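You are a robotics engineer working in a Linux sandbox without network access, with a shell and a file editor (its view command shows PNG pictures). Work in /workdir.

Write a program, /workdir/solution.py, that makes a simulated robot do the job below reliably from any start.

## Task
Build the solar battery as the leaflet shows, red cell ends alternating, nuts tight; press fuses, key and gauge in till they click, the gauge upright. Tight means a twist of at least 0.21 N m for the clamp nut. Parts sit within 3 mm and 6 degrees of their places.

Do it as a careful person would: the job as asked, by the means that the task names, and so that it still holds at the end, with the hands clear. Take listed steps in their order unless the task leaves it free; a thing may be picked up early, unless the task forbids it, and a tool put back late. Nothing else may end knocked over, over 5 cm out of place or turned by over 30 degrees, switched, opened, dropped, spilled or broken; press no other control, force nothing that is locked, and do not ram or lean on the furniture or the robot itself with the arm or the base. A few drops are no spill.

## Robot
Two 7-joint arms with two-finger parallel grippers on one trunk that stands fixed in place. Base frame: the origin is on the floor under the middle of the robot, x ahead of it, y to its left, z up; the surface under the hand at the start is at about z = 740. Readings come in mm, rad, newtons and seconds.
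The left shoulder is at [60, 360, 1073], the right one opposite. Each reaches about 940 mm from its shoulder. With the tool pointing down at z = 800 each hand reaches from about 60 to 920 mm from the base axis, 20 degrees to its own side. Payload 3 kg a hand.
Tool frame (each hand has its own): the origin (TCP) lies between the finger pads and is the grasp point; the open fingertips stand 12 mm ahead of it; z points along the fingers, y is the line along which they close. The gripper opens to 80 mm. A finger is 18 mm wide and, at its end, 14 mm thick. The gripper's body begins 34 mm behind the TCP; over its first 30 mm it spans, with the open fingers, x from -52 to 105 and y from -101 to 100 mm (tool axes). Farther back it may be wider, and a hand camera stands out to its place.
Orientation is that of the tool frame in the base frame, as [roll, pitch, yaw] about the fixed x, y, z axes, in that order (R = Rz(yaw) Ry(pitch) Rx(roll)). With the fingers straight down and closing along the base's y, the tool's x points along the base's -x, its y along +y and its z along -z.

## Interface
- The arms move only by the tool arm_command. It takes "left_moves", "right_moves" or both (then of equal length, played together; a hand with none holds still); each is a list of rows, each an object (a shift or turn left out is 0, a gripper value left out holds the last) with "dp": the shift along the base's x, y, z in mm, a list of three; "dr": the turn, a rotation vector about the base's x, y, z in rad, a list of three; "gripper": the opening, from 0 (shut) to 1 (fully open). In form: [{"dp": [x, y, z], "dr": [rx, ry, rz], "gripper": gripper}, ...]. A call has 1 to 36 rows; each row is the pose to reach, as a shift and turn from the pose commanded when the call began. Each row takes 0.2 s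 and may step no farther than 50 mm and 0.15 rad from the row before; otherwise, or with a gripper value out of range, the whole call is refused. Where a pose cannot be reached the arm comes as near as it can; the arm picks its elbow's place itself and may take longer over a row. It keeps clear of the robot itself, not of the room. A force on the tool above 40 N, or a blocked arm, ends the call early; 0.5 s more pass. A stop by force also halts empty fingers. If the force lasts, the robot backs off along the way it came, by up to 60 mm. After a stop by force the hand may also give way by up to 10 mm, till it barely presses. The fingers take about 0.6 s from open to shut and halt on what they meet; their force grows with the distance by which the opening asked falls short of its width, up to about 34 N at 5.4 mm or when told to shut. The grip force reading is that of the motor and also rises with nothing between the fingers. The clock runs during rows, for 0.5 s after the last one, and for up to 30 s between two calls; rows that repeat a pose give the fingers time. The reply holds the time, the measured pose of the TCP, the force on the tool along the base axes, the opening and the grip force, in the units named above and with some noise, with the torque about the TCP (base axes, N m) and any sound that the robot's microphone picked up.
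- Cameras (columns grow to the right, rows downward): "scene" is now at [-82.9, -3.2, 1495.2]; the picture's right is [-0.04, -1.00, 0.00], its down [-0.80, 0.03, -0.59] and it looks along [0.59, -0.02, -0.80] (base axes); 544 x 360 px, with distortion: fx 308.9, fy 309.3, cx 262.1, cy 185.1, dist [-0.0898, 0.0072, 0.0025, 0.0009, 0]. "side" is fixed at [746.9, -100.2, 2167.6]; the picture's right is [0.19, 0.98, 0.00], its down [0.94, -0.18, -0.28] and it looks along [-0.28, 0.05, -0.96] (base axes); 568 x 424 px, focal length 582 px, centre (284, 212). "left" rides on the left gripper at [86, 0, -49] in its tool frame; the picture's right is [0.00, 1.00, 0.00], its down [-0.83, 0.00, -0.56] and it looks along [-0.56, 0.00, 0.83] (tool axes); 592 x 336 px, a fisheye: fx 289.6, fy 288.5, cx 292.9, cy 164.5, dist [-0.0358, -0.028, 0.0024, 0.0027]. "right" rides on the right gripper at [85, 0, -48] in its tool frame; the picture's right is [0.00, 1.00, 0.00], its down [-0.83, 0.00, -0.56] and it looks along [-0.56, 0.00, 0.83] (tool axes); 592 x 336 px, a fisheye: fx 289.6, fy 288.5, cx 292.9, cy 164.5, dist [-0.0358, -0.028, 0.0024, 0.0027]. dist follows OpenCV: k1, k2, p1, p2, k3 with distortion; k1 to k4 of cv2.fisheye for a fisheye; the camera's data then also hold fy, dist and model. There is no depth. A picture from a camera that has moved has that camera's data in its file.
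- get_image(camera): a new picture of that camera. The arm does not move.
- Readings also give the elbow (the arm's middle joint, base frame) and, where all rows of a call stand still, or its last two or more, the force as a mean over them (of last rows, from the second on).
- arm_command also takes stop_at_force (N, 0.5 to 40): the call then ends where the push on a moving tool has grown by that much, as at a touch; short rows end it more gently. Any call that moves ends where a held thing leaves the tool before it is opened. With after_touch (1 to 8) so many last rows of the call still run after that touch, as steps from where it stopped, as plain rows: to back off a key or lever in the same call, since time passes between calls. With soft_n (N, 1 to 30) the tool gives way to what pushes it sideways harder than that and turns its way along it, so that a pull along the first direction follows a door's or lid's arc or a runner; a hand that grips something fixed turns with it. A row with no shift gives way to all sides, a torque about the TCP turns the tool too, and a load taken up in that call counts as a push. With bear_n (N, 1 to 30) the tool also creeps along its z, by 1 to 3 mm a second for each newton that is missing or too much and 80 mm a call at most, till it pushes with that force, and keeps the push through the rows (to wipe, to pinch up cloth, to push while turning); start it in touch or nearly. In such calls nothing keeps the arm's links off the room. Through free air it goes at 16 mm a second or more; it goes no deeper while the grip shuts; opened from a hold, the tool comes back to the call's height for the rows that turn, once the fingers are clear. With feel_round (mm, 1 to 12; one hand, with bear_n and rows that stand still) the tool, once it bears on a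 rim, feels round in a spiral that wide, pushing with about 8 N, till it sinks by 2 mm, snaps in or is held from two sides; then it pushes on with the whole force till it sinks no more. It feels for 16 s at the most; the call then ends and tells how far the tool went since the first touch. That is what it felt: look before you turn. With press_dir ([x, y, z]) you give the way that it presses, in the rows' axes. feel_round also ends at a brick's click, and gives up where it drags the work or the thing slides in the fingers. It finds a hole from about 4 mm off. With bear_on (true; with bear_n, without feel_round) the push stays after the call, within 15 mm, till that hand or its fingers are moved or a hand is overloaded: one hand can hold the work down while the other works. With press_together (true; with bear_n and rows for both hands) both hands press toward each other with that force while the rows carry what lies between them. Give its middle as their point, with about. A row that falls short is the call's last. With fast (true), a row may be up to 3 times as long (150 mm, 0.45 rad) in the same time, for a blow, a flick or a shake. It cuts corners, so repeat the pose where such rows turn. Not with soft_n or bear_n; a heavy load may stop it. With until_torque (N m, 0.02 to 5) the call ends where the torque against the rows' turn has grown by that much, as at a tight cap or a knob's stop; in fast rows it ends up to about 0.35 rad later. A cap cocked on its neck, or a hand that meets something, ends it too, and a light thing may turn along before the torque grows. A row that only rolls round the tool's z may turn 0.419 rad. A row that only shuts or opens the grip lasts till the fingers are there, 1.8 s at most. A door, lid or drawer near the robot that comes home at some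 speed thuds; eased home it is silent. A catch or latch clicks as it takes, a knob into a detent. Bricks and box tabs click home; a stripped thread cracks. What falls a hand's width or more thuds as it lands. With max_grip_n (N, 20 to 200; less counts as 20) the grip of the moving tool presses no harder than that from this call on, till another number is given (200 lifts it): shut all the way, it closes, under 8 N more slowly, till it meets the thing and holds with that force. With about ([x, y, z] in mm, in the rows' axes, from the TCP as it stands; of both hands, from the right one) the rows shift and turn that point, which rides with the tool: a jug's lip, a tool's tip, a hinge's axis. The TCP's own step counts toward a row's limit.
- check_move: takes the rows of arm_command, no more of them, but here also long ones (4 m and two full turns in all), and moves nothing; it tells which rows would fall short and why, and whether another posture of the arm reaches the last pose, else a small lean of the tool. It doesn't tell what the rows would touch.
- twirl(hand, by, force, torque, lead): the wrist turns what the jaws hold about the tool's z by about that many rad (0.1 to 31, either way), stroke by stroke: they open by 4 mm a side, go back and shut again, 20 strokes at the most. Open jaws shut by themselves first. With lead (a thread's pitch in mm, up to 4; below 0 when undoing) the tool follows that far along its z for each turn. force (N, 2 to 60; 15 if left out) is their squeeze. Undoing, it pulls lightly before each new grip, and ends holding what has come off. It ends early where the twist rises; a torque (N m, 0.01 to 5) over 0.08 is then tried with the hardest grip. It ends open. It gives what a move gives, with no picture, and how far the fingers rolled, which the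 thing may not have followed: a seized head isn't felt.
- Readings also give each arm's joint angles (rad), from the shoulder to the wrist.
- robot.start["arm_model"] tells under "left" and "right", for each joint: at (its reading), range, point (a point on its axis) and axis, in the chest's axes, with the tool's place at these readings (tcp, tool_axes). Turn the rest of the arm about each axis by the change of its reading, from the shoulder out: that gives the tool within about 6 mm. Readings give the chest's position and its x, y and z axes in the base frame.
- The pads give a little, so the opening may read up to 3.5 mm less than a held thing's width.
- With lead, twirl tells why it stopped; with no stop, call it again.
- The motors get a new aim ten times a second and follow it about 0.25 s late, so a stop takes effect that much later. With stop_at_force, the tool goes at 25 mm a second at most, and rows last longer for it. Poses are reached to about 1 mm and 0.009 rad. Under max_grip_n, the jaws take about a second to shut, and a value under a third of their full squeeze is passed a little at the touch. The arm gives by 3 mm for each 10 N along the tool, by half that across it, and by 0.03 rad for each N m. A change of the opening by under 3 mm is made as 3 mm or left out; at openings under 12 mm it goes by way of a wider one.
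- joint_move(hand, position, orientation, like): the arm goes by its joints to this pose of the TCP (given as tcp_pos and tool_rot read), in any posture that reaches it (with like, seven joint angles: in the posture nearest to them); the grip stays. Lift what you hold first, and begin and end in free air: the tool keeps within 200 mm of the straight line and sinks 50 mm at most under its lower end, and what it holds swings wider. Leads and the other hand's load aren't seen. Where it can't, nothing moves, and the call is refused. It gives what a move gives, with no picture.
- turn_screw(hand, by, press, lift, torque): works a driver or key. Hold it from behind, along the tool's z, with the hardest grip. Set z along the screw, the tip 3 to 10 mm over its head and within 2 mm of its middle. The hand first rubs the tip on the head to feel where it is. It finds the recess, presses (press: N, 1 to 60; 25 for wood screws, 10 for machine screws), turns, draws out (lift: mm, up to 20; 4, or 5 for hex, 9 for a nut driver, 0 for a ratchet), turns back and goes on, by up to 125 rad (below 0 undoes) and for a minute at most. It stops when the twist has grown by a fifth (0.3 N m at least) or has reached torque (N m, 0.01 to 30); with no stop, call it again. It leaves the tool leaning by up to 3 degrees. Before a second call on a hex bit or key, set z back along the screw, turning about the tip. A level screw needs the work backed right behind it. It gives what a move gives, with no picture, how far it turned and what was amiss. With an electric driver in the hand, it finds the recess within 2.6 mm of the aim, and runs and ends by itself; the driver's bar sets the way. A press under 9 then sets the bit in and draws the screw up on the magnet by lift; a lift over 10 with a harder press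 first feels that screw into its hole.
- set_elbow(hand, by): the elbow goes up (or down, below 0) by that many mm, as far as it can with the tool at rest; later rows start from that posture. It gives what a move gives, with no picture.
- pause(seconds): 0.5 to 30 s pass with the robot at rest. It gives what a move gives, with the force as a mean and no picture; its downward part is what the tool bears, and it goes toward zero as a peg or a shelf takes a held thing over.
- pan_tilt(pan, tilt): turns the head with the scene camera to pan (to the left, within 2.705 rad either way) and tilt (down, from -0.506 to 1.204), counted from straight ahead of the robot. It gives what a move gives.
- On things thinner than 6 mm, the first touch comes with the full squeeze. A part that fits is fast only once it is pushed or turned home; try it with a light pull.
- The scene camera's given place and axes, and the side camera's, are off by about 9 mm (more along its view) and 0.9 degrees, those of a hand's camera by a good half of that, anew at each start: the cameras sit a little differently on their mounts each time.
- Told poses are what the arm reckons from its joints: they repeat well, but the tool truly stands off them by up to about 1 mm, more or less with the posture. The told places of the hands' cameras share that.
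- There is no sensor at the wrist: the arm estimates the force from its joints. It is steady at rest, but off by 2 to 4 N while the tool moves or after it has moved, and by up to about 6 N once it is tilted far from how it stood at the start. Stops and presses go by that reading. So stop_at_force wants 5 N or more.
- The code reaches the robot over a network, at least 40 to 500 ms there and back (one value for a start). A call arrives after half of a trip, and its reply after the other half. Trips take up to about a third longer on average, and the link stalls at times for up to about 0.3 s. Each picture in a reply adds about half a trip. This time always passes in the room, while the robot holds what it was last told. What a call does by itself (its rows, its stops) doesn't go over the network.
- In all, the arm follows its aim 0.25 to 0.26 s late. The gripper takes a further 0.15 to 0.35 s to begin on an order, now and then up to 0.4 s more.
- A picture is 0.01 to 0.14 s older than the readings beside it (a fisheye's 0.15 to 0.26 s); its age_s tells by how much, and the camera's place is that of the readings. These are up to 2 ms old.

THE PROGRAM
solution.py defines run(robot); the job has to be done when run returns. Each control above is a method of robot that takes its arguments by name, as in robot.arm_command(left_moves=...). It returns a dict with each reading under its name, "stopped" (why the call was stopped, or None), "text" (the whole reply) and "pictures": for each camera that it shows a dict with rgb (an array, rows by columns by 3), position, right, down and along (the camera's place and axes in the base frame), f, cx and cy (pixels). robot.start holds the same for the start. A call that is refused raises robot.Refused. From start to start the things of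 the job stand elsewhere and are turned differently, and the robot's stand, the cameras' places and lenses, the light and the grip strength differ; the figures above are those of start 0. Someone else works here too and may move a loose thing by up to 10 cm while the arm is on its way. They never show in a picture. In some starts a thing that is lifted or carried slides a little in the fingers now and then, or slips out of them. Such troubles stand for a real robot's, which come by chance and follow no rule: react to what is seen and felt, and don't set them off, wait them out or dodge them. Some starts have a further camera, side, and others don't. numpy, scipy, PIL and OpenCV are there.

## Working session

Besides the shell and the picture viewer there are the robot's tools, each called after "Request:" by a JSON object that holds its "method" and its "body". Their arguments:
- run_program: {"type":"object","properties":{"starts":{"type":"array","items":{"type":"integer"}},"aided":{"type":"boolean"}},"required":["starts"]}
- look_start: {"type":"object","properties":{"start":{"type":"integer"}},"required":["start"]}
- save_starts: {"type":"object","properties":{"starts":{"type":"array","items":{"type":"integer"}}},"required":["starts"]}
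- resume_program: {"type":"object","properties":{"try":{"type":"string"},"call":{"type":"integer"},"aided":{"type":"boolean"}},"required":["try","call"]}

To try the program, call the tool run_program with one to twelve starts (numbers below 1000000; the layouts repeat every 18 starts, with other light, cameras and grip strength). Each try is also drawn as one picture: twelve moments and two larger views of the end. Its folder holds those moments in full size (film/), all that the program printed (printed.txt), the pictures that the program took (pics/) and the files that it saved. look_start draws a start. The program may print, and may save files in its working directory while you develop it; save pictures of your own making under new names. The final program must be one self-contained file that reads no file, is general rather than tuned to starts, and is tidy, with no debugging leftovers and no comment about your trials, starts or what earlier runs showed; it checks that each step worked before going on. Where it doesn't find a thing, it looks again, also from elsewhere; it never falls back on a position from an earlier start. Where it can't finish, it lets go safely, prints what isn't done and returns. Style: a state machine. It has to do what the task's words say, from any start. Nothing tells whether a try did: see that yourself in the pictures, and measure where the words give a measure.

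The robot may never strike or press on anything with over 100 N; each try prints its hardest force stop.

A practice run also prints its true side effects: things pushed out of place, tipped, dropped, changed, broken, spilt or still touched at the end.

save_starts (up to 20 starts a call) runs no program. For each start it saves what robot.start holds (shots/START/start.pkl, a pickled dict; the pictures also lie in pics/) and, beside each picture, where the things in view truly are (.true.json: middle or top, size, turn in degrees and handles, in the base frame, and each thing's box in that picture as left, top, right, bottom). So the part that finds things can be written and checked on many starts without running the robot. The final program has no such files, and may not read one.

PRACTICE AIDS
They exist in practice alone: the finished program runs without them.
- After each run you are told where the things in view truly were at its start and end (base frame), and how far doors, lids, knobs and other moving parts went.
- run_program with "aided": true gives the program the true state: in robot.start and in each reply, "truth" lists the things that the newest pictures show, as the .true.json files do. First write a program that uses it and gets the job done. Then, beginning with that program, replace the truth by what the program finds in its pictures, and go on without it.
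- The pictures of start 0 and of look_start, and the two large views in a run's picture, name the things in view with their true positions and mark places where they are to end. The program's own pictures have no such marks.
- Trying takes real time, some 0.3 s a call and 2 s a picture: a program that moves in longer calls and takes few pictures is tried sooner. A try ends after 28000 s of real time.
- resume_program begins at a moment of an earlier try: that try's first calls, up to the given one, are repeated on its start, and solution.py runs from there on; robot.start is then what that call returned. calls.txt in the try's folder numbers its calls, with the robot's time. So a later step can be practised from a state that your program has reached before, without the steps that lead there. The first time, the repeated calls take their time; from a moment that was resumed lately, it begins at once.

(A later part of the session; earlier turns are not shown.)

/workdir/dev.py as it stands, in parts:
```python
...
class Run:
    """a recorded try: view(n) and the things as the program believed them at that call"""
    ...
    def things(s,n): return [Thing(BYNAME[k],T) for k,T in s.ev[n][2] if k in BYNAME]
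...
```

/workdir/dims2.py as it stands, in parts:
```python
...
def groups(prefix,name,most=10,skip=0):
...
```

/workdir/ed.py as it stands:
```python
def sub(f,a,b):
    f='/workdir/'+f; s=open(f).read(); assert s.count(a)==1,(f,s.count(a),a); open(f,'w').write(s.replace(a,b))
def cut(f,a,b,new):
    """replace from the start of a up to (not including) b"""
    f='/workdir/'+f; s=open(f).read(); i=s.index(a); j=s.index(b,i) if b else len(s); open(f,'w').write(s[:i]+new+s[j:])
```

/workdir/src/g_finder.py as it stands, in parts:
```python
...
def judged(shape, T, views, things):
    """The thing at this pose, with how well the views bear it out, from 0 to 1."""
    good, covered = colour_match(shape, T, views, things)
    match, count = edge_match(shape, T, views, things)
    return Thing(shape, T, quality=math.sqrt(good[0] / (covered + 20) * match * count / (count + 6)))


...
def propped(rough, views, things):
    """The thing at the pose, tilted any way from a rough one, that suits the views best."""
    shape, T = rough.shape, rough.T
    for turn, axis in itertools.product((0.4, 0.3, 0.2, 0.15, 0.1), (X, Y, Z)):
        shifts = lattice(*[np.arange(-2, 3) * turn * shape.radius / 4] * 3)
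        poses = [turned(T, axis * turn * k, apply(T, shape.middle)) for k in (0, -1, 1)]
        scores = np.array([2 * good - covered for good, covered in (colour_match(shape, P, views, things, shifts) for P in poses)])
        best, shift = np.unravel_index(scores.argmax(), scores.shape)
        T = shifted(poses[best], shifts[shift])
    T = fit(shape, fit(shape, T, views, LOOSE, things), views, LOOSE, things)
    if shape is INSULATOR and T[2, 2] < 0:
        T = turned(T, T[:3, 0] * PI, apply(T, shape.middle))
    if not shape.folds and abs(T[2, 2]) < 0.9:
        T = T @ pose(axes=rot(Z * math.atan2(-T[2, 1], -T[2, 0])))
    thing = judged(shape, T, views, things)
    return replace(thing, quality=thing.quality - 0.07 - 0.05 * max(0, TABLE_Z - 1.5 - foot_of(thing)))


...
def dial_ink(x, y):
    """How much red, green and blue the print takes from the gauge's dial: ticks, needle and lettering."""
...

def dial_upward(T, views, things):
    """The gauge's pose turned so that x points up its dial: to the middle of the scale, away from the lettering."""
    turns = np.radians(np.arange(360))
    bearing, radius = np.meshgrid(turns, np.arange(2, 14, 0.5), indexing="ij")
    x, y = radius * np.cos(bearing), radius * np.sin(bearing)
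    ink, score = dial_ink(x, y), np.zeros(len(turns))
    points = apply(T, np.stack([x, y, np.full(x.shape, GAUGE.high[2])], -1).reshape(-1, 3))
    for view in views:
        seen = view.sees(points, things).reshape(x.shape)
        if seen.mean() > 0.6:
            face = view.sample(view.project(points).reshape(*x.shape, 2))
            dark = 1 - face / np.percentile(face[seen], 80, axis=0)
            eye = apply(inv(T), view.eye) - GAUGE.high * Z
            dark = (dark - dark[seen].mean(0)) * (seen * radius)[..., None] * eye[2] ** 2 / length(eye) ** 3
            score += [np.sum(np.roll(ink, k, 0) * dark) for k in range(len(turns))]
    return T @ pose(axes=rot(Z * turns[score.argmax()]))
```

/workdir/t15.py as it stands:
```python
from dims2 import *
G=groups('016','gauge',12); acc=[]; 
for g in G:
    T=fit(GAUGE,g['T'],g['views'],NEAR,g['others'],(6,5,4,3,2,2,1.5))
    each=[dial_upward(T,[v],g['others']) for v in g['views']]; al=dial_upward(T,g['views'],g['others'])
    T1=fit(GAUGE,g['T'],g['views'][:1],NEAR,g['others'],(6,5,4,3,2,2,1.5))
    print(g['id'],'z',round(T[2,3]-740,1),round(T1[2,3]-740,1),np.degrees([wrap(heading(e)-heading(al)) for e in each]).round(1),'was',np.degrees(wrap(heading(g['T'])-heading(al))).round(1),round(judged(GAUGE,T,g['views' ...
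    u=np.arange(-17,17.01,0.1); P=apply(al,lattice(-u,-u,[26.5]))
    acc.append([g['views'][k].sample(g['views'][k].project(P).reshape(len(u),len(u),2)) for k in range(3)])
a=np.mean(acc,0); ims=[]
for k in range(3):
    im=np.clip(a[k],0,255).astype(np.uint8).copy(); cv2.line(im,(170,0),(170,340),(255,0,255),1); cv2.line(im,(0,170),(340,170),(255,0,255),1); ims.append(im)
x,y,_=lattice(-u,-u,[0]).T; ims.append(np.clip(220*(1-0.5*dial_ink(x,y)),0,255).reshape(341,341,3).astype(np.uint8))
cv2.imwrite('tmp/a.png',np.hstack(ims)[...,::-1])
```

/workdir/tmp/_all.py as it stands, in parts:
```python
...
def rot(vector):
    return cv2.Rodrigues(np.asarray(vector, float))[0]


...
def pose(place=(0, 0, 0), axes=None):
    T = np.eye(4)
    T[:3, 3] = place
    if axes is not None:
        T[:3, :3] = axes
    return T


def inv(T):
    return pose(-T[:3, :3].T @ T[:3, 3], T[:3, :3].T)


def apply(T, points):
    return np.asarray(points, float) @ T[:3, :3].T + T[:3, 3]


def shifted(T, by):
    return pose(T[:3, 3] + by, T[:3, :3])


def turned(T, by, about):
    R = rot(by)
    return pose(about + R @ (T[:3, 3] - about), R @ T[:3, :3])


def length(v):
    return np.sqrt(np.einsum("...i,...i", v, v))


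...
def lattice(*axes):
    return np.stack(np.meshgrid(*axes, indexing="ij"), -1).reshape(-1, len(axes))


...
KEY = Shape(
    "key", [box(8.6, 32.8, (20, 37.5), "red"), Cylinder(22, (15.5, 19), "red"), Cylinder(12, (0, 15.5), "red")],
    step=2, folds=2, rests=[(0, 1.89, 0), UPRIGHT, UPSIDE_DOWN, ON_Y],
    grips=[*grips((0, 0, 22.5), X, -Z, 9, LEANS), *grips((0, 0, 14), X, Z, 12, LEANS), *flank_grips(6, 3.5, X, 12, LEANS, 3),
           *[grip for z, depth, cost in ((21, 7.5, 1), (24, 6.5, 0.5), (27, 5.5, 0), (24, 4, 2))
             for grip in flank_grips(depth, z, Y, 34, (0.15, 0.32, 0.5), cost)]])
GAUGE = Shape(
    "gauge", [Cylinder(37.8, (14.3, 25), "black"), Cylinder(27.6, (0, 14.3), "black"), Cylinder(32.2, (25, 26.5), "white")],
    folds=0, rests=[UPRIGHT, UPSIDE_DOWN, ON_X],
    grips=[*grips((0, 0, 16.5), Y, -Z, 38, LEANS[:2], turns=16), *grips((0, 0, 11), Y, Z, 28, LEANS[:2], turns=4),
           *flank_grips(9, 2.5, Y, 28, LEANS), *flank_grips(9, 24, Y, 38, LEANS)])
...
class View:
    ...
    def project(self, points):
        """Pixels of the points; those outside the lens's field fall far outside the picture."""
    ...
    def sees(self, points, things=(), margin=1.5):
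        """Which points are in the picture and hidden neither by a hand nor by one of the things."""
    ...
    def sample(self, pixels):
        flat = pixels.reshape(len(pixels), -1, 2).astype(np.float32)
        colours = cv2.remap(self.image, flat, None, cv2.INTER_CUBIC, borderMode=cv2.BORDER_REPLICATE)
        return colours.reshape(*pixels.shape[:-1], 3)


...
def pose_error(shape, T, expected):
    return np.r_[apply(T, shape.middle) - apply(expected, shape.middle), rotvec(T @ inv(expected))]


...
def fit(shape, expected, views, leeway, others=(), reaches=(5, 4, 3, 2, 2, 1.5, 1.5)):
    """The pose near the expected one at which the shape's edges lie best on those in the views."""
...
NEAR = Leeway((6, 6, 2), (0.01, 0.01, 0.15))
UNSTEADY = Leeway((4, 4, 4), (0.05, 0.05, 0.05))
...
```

```bash
cd /workdir && export OMP_NUM_THREADS=1; python3 - <<'E'
from ed import *
f='src/g_finder.py'
sub(f,'''        best, shift = np.unravel_index(scores.argmax(), scores.shape)
        T = shifted(poses[best], shifts[shift])
''','''        best, shift = np.unravel_index((scores - 0.01 * abs(scores.max()) * length(shifts)).argmax(), scores.shape)
        T = shifted(poses[best], shifts[shift])
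''')
cut(f,'def dial_upward(',None,'''def dial_upward(T, views, things):
    """The gauge's pose turned so that x points up its dial: to the middle of the scale, away from the lettering."""
    turns = np.radians(np.arange(360))
    bearing, radius = np.meshgrid(turns, np.arange(2, 14, 0.5), indexing="ij")
    face = np.stack([radius * np.cos(bearing), radius * np.sin(bearing), np.full(radius.shape, GAUGE.high[2])], -1)
    ink, score = np.fft.rfft(dial_ink(face[..., 0], face[..., 1]), axis=0).conj(), np.zeros(len(turns))
    for view in views:
        seen = view.sees(apply(T, face.reshape(-1, 3)), things).reshape(radius.shape)
        if seen.mean() > 0.6:
            matches, eye = [], apply(inv(T), view.eye) - GAUGE.high * Z
            for shift in lattice(*[np.arange(-1.2, 1.3, 0.4)] * 2, [0]):
                colours = view.sample(view.project(apply(T, face + shift)))
                dark = 1 - colours / np.percentile(colours[seen], 80, axis=0)
                dark = (dark - dark[seen].mean(0)) * (seen * radius)[..., None]
                matches.append(np.fft.irfft(np.sum(ink * np.fft.rfft(dark, axis=0), (1, 2))))
            score += np.max(matches, 0) * eye[2] ** 2 / length(eye) ** 3
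    return T @ pose(axes=rot(Z * turns[score.argmax()]))
''')
E
time python3 t15.py | cut -c1-70; cat > t17.py <<'E'
from dims2 import *
def multi(shape,T0,vs,lee,oth):
    c=[]
    for ax,t in [(Z,0)]+list(itertools.product((X,Y,Z),(-0.17,0.17))):
        T=fit(shape,turned(T0,T0[:3,:3]@ax*t,apply(T0,shape.middle)),vs,lee,oth,(5,3,2,1.5)); c.append(judged(shape,T,vs[-2:],oth))
    return c[0],max(c,key=lambda t:t.quality)
for g in groups('016','key',12):
    out=[]
    for k in (1,2,3):
        vs=g['views'][:k]; t0=time.time(); a,b=multi(KEY,g['T'],vs,NEAR,g['others']); p=propped(a,vs[-2:],g['others'])
        out.append(f"{a.quality:.2f}>{b.quality:.2f} {b.T[2,1:3].round(2)} P{p.quality+0.07:.2f} {p.T[2,1]:.2f}")
    print(g['id'][0],' | '.join(out),round(time.time()-t0,1))
R=Run('016_start26')
for ns in ([188],[188,190]):
    vs=[R.view(n) for n in ns]; t=[t for t in R.things(188) if t.shape is KEY][0]; a,b=multi(KEY,t.T,vs,UNSTEADY,[]); print(a.quality,b.quality,pose_error(KEY,b.T,t.T))
E
python3 t17.py
```

```text
('21', [206, 208, 211]) z -0.8 0.2 [ 0.  0. -1.] was 0.3 0.6
('22', [246, 248, 251]) z 0.2 0.6 [-1.  0.  0.] was 2.0 0.8
('23', [210, 212, 215]) z 0.0 0.3 [0. 0. 0.] was 4.9 0.83
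('26', [256, 258, 261]) z -0.5 -0.5 [1. 0. 0.] was 2.5 0.77
('29', [261, 263, 266]) z 0.0 0.3 [0. 0. 0.] was -1.0 0.67
('31', [219, 221, 224]) z -0.2 0.3 [0. 0. 0.] was -0.2 0.79
('32', [259, 261, 264]) z 0.1 -0.1 [1. 0. 0.] was -4.9 0.83
('33', [204, 206, 209]) z -0.6 -1.1 [0. 0. 0.] was -4.2 0.7
('34', [232, 234, 237]) z 0.3 -0.0 [0. 0. 0.] was 4.0 0.79
('35', [207, 209, 212]) z 0.1 -0.5 [1. 0. 1.] was 8.1 0.75
('36', [253, 255, 258]) z 0.2 0.4 [1. 0. 0.] was 1.1 0.82
21 0.79>0.79 [ 0.   -0.32] P0.79 0.00 | 0.74>0.74 [ 0.   -0.32] P0.74 0.01 | 0.67>0.67 [ 0.   -0.32] P0.70 0.01 0.4
22 0.79>0.81 [ 0.16 -0.31] P0.61 0.00 | 0.75>0.75 [ 0.16 -0.31] P0.77 0.00 | 0.65>0.65 [ 0.   -0.31] P0.70 0.01 0.4
23 0.80>0.80 [ 0.   -0.32] P0.80 0.00 | 0.72>0.72 [ 0.   -0.32] P0.77 0.00 | 0.63>0.63 [ 0.   -0.32] P0.75 -0.00 0.4
26 0.70>0.74 [-0.   -0.15] P0.27 0.16 | 0.67>0.69 [ 0.   -0.15] P0.76 0.15 | 0.62>0.65 [ 0.   -0.15] P0.49 0.17 0.4
29 0.79>0.79 [-0.   -0.33] P0.79 -0.02 | 0.80>0.80 [-0.   -0.33] P0.80 -0.01 | 0.73>0.73 [-0.   -0.33] P0.56 -0.01 0.4
31 0.83>0.83 [-0.16 -0.31] P0.15 -0.11 | 0.81>0.81 [-0.   -0.31] P0.83 -0.01 | 0.75>0.75 [ 0.   -0.31] P0.78 -0.00 0.4
32 0.81>0.87 [-0.16 -0.31] P0.83 0.06 | 0.77>0.78 [ 0.16 -0.31] P0.78 0.04 | 0.70>0.70 [-0.   -0.32] P0.71 0.03 0.4
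33 0.72>0.72 [ 0.   -0.31] P0.33 0.03 | 0.72>0.72 [ 0.   -0.31] P0.74 0.00 | 0.68>0.68 [ 0.   -0.31] P0.71 0.01 0.4
34 0.82>0.82 [-0.   -0.33] P0.82 -0.00 | 0.80>0.80 [ 0.   -0.33] P0.80 0.00 | 0.71>0.71 [ 0.   -0.33] P0.75 0.00 0.3
35 0.74>0.74 [-0.   -0.32] P0.35 0.03 | 0.71>0.71 [-0.   -0.32] P0.73 -0.01 | 0.59>0.59 [-0.   -0.32] P0.66 -0.04 0.3
36 0.69>0.69 [ 0.   -0.32] P0.15 0.03 | 0.67>0.67 [ 0.   -0.32] P0.70 -0.01 | 0.63>0.63 [ 0.   -0.32] P0.69 0.02 0.4
0.5857215262006087 0.6380573399147919 [ 0.7  -0.44 -1.15 -0.03 -0.   -0.17]
0.5902763142917853 0.606823139774358 [ 0.37 -0.36 -0.27 -0.03 -0.01 -0.17]
real	0m10.366s
user	0m9.951s
sys	0m0.274s
```

```bash
cd /workdir && ls && wc -l src/*.py
```

```text
base.py
build.py
crop.py
dev.py
devrun.py
dims.py
dims2.py
ed.py
ex1.py
ex2.py
felt.py
geo.py
lg.py
mock.py
old
pics
rehearse.py
runs
sfm.py
shots
smoke.py
solution.py
src
start0
stats.py
t1.py
t10.py
t11.py
t12.py
t13.py
t14.py
t15.py
t16.py
t17.py
t2.py
t3.py
t4.py
t5.py
t6.py
t6split.py
t7.py
t8.py
t9.py
tmp
top.py
tr.sh
up.py
vw.py
x_dbg.py
x_torque.py
   105 src/a_geometry.py
   325 src/b_models.py
    58 src/c_hand.py
   403 src/d_vision.py
   159 src/e_arm.py
    68 src/f_room.py
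   252 src/g_finder.py
   136 src/h_motion.py
   264 src/i_plan.py
   394 src/j_job.py
  2164 total
```

```bash
cd /workdir && cat src/j_job.py
```

```text
# ---------------------------------------------------------------- the job

SURVEY_SPOTS = [(-200, 400), (-40, 400), (130, 400), (130, 140), (-40, 140), (-200, 140)]
CASE_VIEWS = [(290, 0.9, 0.55), (290, 0.0, 0.7), (270, -1.2, 0.35), (250, -2.5, 0.2)]
HEAD_TURNS = [(0.0, 0.9), (0.0, 1.1), (0.3, 0.9), (-0.3, 0.9), (0.0, 0.7)]
NEAR = Leeway((6, 6, 2), (0.01, 0.01, 0.15))
UNSTEADY = Leeway((4, 4, 4), (0.05, 0.05, 0.05))
SIGHTED = Leeway((4, 4, 2), (0.004, 0.004, 0.03))
HALF_TURN = pose(axes=rot(Z * PI))
MOST_TROUBLES, MOST_PLANS, TIGHT = 8, 20, 0.3


class Job(Mover):
    """The state machine. Each state is a method that returns the next one.

    views are those of the work in hand. lost are the things that have to be looked for, as they were last known.
    """

    def __init__(self, robot):
        super().__init__(robot)
        self.steps, self.views, self.lost = leaflet_steps(), [], []
        self.step = self.steps[0]
        self.plan = self.on_table = None

    def run(self, state):
        while state:
            try:
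                state = state()
            except (Trouble, self.robot.Refused) as trouble:
                print(f"{self.step.shape.name}: {trouble}")
                self.step.troubles += 1
                beyond = self.step.troubles - MOST_TROUBLES
                state = self.recover if beyond < 3 else self.give_up if beyond == 3 else None
        left = [step.shape.name for step in self.steps if not step.part]
        print("not done: " + ", ".join(left) if left else "the battery is built")

    # ------------------------------------------------------------ knowing where things are

    def find_case(self):
        picture = self.robot.start["pictures"]["scene"]
        if self.step.troubles:
            for arm in self.arms:
                self.park(arm, 250)
            pan, tilt = HEAD_TURNS[(self.step.troubles - 1) % len(HEAD_TURNS)]
            self.robot.pan_tilt(pan=pan, tilt=tilt)
            picture = self.robot.get_image(camera="scene")["pictures"]["scene"]
        T = find_case(View(picture, Lens()))
        if T is None:
            raise Trouble("the case is not to be seen")
        self.case = Thing(CASE, pose([*T[:2, 3], TABLE_Z], rot(Z * heading(T))))
        behind = Shape("room for the leaflet", [box(300, 600, (0, 4), "white")], step=10)
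        self.things = [self.case, Thing(behind, self.case.T @ pose([225, 0, 130], LEAFLET.rests[0]))]
        return self.survey

    def look_over_table(self, arm):
        yaws = np.roll([0, -0.5 * arm.side, 0.5 * arm.side], self.step.troubles)
        views = [self.look_at(arm, apply(self.case.T, [x, arm.side * y, 0]), 300, yaws, (0.15, 0.35, 0.55, 0.75))
                 for x, y in SURVEY_SPOTS]
        return [view for view in views if view]

    def survey(self):
        views = []
        for arm in self.arms:
            own = self.look_over_table(arm)
            own += [self.look_at(arm, apply(self.case.T, [-40, 0, 35]), distance, arm.side * yaw * np.array([1, 0.8, 0.6]),
                                 (lean, lean + 0.2, lean - 0.2)) for distance, yaw, lean in CASE_VIEWS]
            own = [view for view in own if view]
            self.case.T = calibrate_on_case(arm.lens, own[-7:])
            views += own
        self.case.T = fit(CASE, shifted(self.case.T, Z * (TABLE_Z - self.case.T[2, 3])), views, STANDING, reaches=(3, 2, 1.5))
        chart = Chart(views, [self.case, find_leaflet(views, self.case)])
        chart.find([PRESSURE_PLATE, FULL_RACK, BLOCK] + [CELL] * 4)
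        chart.find([LINK] * 3 + [GAUGE, KEY, NUT, NUT, *FUSES.values()])
        chart.find(list(TERMINALS.values()))
        self.things, self.on_table = chart.things, chart.on_table & ~chart.clutter()
        for thing in list(self.things):
            if thing.shape is FULL_RACK:
                thing.shape = RACK
                self.things += [Thing(INSULATOR, thing.T @ pose([0, y, RACK_FLOOR])) for y in RACK_Y]
        self.discover(views)
        return self.choose

    def missing(self):
        wanted = Counter([RACK, BLOCK] + [step.shape for step in self.steps])
        return list((wanted - Counter(thing.shape for thing in self.things)).elements())

    def discover(self, views):
        """Adds the missing things that the views show, however they lie."""
        if views and self.missing():
            chart, step = Chart(views, self.things, self.on_table), self.step
            chart.find([shape for shape in self.missing() if not shape.grips])
            guesses = [Thing(step.shape, self.case.T @ step.place @ turn, fitted=True) for turn in (np.eye(4), HALF_TURN)]
            chart.find_again([shape for shape in self.missing() if shape.grips], self.lost + guesses)
            self.things += [replace(thing, fitted=False) for thing in chart.things[len(self.things):]]
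        self.lost = [thing for thing in self.lost if thing.shape in self.missing()]
        for gauge in (thing for thing in self.things if thing.shape is GAUGE and thing.upright and not thing.fitted):
            others = self.around(gauge)
            if near := best_views(views, apply(gauge.T, GAUGE.high * Z), others, 4):
                gauge.T = dial_upward(gauge.T, near, others)

    def lose(self, thing):
        self.things.remove(thing)
        self.lost.append(thing)

    def look_round(self, thing):
        """Views from three sides of the place where a thing was, or to which it fell."""
        level = level_at(thing.middle, self.around())
        spot = np.r_[thing.middle[:2], min(thing.middle[2], level + thing.shape.radius)]
        arm = min(self.arms, key=lambda arm: abs(length((spot - arm.pivots[0])[:2]) - 520))
        turn = (0.0, 0.5, -0.5)[self.step.troubles % 3]
        views = [self.look_at(arm, spot, 270, yaw + turn + np.array([0, 0.4, -0.4]), (0.45, 0.25, 0.05)) for yaw in (-1.3, 0, 1.3)]
        return [view for view in views if view]

    def search(self):
        views = []
        for thing in self.lost:
            if thing in self.lost:
                views += self.look_round(thing)
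                self.discover(views)
        for arm in self.arms:
            if self.lost or self.step.shape in self.missing():
                views += self.look_over_table(arm)
                self.discover(views)
        if self.step.shape in self.missing():
            raise Trouble("it is nowhere to be seen")
        self.lost = []
        return self.choose

    def sighted(self, part, leeway, least=0.5):
        """Fits the part to the views. Tells whether the newest ones bear it out."""
        others = self.around(part)
        T = fit(part.shape, part.T, self.views, leeway, others, (6, 5, 4, 3, 2, 2, 1.5))
        if judged(part.shape, T, self.views[-2:], others).quality < least:
            return False
        part.T = dial_upward(T, self.views, others) if part.shape is GAUGE and part in self.around() and part.upright else T
        return True

    def sight(self, arm, part, leeway, least=0.5):
        """Takes another view of a part before the hand goes on to it, and sees that its neighbours are where they were."""
        self.views.append(self.look(arm))
        gone = [] if self.step.troubles > 1 else [
            thing for thing in self.around(part, self.case) if not thing.fitted and thing.shape is not LEAFLET
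            and length(thing.middle - arm.T[:3, 3]) < 280 and is_gone(thing, self.views[-1], self.around(thing))]
        for thing in gone:
            self.lose(thing)
        if gone or not self.sighted(part, leeway, least):
            raise Trouble(f"the {(gone or [part])[0].shape.name} is not where it was")

    def watch(self, arm):
        """Looks how the part sits in the hand. Returns the view."""
        part, view = arm.held, self.look(arm)
        if arm.has_lost():
            raise Trouble(f"the {part.shape.name} has slipped out of the hand")
        part.T = in_fingers(part, arm.T, view)
        arm.in_hand = inv(arm.T) @ part.T
        return view

    def seat(self):
        """The step's place, as the views show it."""
        others = [thing for thing in self.things if thing is not self.case]
        frame = fit(CASE, self.case.T, self.views, SIGHTED, others, (5, 4, 3, 2, 2, 1.5))
        note("case", pose_error(CASE, frame, self.case.T)[:3], *edge_match(CASE, frame, self.views, others))
        seat = frame @ inv(self.case.T) @ self.plan.target
        if self.step.shape is LINK or self.step.shape in TERMINALS.values():
            posts = []
            for cell in (thing for thing in self.things if thing.shape is CELL):
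                if abs(apply(inv(self.case.T), cell.middle)[1] - self.step.place[1, 3]) < 33:
                    T = fit(CELL, frame @ inv(self.case.T) @ cell.T, self.views, Leeway((1, 1, 1), (0.01, 0.01, 0.02)),
                            [thing for thing in self.things if thing is not cell], (4, 3, 2, 2, 1.5))
                    both = apply(T, [(x, 0, WASHER_TOP) for x in (-POST_X, POST_X)])
                    posts.append(both[length(both - seat[:3, 3]).argmin()])
            seat = pose(np.mean(posts, 0), seat[:3, :3])
        return seat

    def at_place(self, shape, T):
        """Whether a thing of this shape and pose is the step's part, at or over its place."""
        return shape is self.step.shape and length((T - self.case.T @ self.step.place)[:2, 3]) < 4

    # ------------------------------------------------------------ taking a part

    def choose(self):
        todo = [step for step in self.steps if not step.part]
        if not todo or todo[0].troubles >= MOST_TROUBLES or todo[0].plans >= MOST_PLANS:
            return self.finish
        self.step, self.plan = todo[0], None
        if self.lost or self.step.shape in self.missing():
            return self.search
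        self.step.plans += 1
        self.plan = next_plan(self.arms, self.things, todo, self.case, self.on_table)
        if not self.plan:
            self.lose(next(thing for thing in self.things if thing.shape is self.step.shape and not thing.fitted))
            raise Trouble("no hand can take it to its place")
        return self.approach

    def widest(self, T, width, things):
        """How far the fingers can open round a part of this width."""
        plays = [play for play in (9, 6, 4) if clearance(T, width + 2 * play, things) >= 1]
        return min(width + 2 * max(plays, default=LEAST_PLAY), FULL_OPENING)

    def approach(self):
        part, hold = self.plan.part, self.plan.holds[0]
        planned, self.views = part.T, []
        opening = self.widest(part.T @ hold.grip.T, hold.grip.width, self.around(part))
        if not self.go(hold.arm, [shifted(part.T @ hold.grip.T, Z * HOVER)], opening):
            raise Trouble(f"there is no way to the {part.shape.name}")
        self.sight(hold.arm, part, NEAR)
        off = pose_error(part.shape, part.T, planned)
        return self.grasp if length(off[:3]) < 6 and length(off[3:]) < 0.2 else self.choose

    def close_in(self, hold, part, leeway, lowest):
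        """Lets the open hand down round a part, looking at it on the way, and shuts the fingers."""
        arm, grip = hold.arm, hold.grip
        arm.line(shifted(part.T @ grip.T, Z * 40))
        self.sight(arm, part, leeway)
        goal = part.T @ grip.T
        goal[2, 3] = max(goal[2, 3], lowest)
        arm.line(shifted(goal, Z * 32))
        if arm.touch(goal, 8, 4.5):
            raise Trouble(f"the {arm.name} hand met something on its way to the {part.shape.name}")
        self.sight(arm, part, leeway, 0.3)
        arm.grip = grip
        arm.fingers(0)
        if arm.has_lost() or arm.opening > grip.width + 1.5:
            raise Trouble(f"the fingers did not close on the {part.shape.name}")
        arm.held, arm.in_hand = part, squared(inv(arm.T) @ part.T, grip)
        part.T = arm.T @ arm.in_hand

    def grasp(self):
        part, hold = self.plan.part, self.plan.holds[0]
        level = max(TABLE_Z, foot_of(part))
        self.close_in(hold, part, NEAR, (part.T @ hold.grip.T)[2, 3] + level - foot_of(part) - 0.5)
        if self.step.ending == "screw" and self.at_place(part.shape, part.T):
            return self.tighten
        self.watch(hold.arm)
        hold.arm.line(shifted(hold.arm.T, Z * HOVER), shift=25)
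        return self.hand_over if len(self.plan.holds) > 1 else self.carry

    def hand_over(self):
        part, (first, second) = self.plan.part, self.plan.holds
        giver, taker, self.views = first.arm, second.arm, []
        if not self.go(giver, [self.plan.meeting @ inv(giver.in_hand)]):
            raise Trouble("there is no way to the meeting place")
        self.watch(giver)
        if not self.go(taker, [shifted(part.T @ second.grip.T, Z * 90)], second.grip.width + 10):
            raise Trouble("there is no way to the meeting place")
        self.sight(taker, part, UNSTEADY)
        self.close_in(second, part, UNSTEADY, TABLE_Z)
        giver.held = None
        giver.fingers(first.grip.width + 10)
        giver.line(giver.T @ pose(-Z * 70), shift=20)
        self.watch(taker)
        self.park(giver, giver.side * self.case.T[1, 3] + 120)
        return self.carry

    # ------------------------------------------------------------ setting it down

    def carry(self):
        arm, part = self.plan.holds[-1].arm, self.plan.part
        fitting = self.at_place(part.shape, self.plan.target)
        if not self.go(arm, [shifted(self.plan.target @ inv(arm.in_hand), Z * (70 + self.step.entry * fitting))]):
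            raise Trouble(f"there is no way to the place of the {part.shape.name}")
        self.views = [self.watch(arm)]
        return self.insert if fitting else self.put_down

    def put_down(self):
        arm, part = self.plan.holds[-1].arm, self.plan.part
        goal = self.plan.target @ inv(arm.in_hand)
        arm.line(shifted(goal, Z * 30), shift=25)
        if not arm.touch(shifted(goal, Z * 8), 6, 4.5):
            arm.touch(shifted(goal, -Z * 6), 6, 1.5)
        self.release(arm)
        part.T = shifted(self.plan.target, (part.T - self.plan.target)[:3, 3] * [1, 1, 0])
        if arm.grip.rough or not self.sighted(part, NEAR, 0.6):
            self.lose(part)
        return self.choose

    def release(self, arm):
        """Lets go and rises, with a view from down there and one from above."""
        arm.held = None
        arm.fingers(self.widest(arm.T, arm.grip.width, self.around(self.plan.part)))
        self.views = [self.look(arm)]
        arm.line(shifted(arm.T, Z * 75), shift=20)
        self.views.append(self.look(arm))

    def insert(self):
        arm, step = self.plan.holds[-1].arm, self.step
        arm.line(shifted(self.seat() @ inv(arm.in_hand), Z * (step.entry + 18)), shift=25)
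        self.views.append(self.watch(arm))
        goal, clicks = self.seat() @ inv(arm.in_hand), arm.clicks

        def height():
            return arm.T[2, 3] - goal[2, 3]

        arm.line(shifted(goal, Z * (step.entry + 6)))
        arm.touch(shifted(goal, -Z * 8), 7, 2)
        note("sunk", arm.T[:3, 3] - goal[:3, 3], arm.force)
        if height() > step.entry - 4 and arm.clicks == clicks:
            arm.press(10, 3, feel_round=3 + min(step.troubles, 2))
            note("felt", arm.T[:3, 3] - goal[:3, 3], arm.force)
            if height() > step.entry - 3 and arm.clicks == clicks:
                raise Trouble("it does not go in")
        if step.ending == "screw":
            return self.tighten
        if step.ending == "click" or height() > 4:
            arm.press(28 if step.ending == "click" else 12)
            note("pressed", arm.T[:3, 3] - goal[:3, 3], arm.force)
        if step.ending == "click" and arm.clicks == clicks:
            raise Trouble("it does not click")
        self.release(arm)
        return self.check

    def tighten(self):
        arm, nut = self.plan.holds[-1].arm, self.plan.part
        centre = np.r_[arm.T[:2, 3], (self.plan.target @ inv(arm.in_hand))[2, 3] + 2.5]
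        arm.held, nut.T = None, self.plan.target
        for _ in range(4):
            tight = arm.twirl(22, TIGHT)
            note("twirl", tight, arm.T[:3, 3] - centre)
            arm.line(pose(centre, rot(Z * yaw_and_tilt(arm.unwound(0.5))[0]) @ DOWN))
            if tight:
                self.release(arm)
                return self.check
        raise Trouble("it does not come tight")

    def check(self):
        part, others, seat = self.plan.part, self.around(self.plan.part), self.seat()
        T = fit(part.shape, seat, self.views, Leeway((3, 3, 3), (0.05, 0.05, 0.05)), others)
        if part.shape is GAUGE:
            T = dial_upward(T, self.views, others)
        off, quality = pose_error(part.shape, T, seat), judged(part.shape, T, self.views, others).quality
        note("check", off[:3], np.degrees(off[3:]).round(1), quality)
        if quality < 0.42 or np.any(np.abs(off) > [3.5, 3.5, 3.5, 0.11, 0.11, 0.08]):
            raise Trouble("it does not sit in its place")
        if part.shape.folds == 1 and judged(part.shape, T @ HALF_TURN, self.views, others).quality > quality:
            raise Trouble("it is the wrong way round")
        part.T, part.fitted, self.step.part = self.plan.target, True, part
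        return self.choose

    # ------------------------------------------------------------ when something went wrong

    def recover(self):
        """Frees the hands. A part that is still held is put down, any other one is looked for."""
        plan, self.plan = self.plan, None
        if plan:
            self.step.setbacks.update(hold.grip for hold in plan.holds)
        for arm in self.arms:
            if arm.held and arm.has_lost():
                arm.held = None
            if not arm.held and arm.grip and arm.opening < arm.grip.width + 3:
                arm.fingers(arm.grip.width + 6)
        if plan and plan.part in self.around():
            self.lose(plan.part)
        for arm in sorted(self.arms, key=lambda arm: arm.T[2, 2]):
            self.draw_back(arm)
        for arm in self.arms:
            if arm.held:
                self.plan = Planner(self.arms, self.around(), Counter()).unload(arm, self.on_table)
                return self.carry
        return self.find_case if self.on_table is None else self.choose

    def draw_back(self, arm):
        """Takes the hand up out of tight places, or back if it lies level."""
        way = Z if arm.T[2, 2] < -0.7 else -arm.T[:3, 2]
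        tight = self.room_for(arm, arm.T, arm.opening) < FAR
        goal = self.cruising(arm, shifted(arm.unwound(0.15), 70 * way * tight), 0)
        if not np.allclose(goal, arm.T):
            arm.line(goal, shift=20)

    def give_up(self):
        """Sets down what is still held right where the hand is."""
        for arm in self.arms:
            if arm.held:
                arm.touch(shifted(arm.T, Z * (TABLE_Z - 5 - foot_of(arm.held))), 6, 5)
                arm.held = None
                arm.fingers(arm.grip.width + 8)
                arm.play(between(arm.T, shifted(arm.T, Z * 100), shift=20))
        return self.finish

    def finish(self):
        for arm in self.arms:
            self.park(arm, 100)


def squared(in_hand, grip):
    """A part's pose in the hand once the pads have turned it square and pushed it to the middle."""
    in_hand = turned(in_hand, swing(in_hand[:3, :3] @ grip.T[:3, 1], Y), apply(in_hand, grip.T[:3, 3]))
    return shifted(in_hand, -Y * apply(in_hand, grip.T[:3, 3])[1])


def run(robot):
    job = Job(robot)
    job.run(job.find_case)
```

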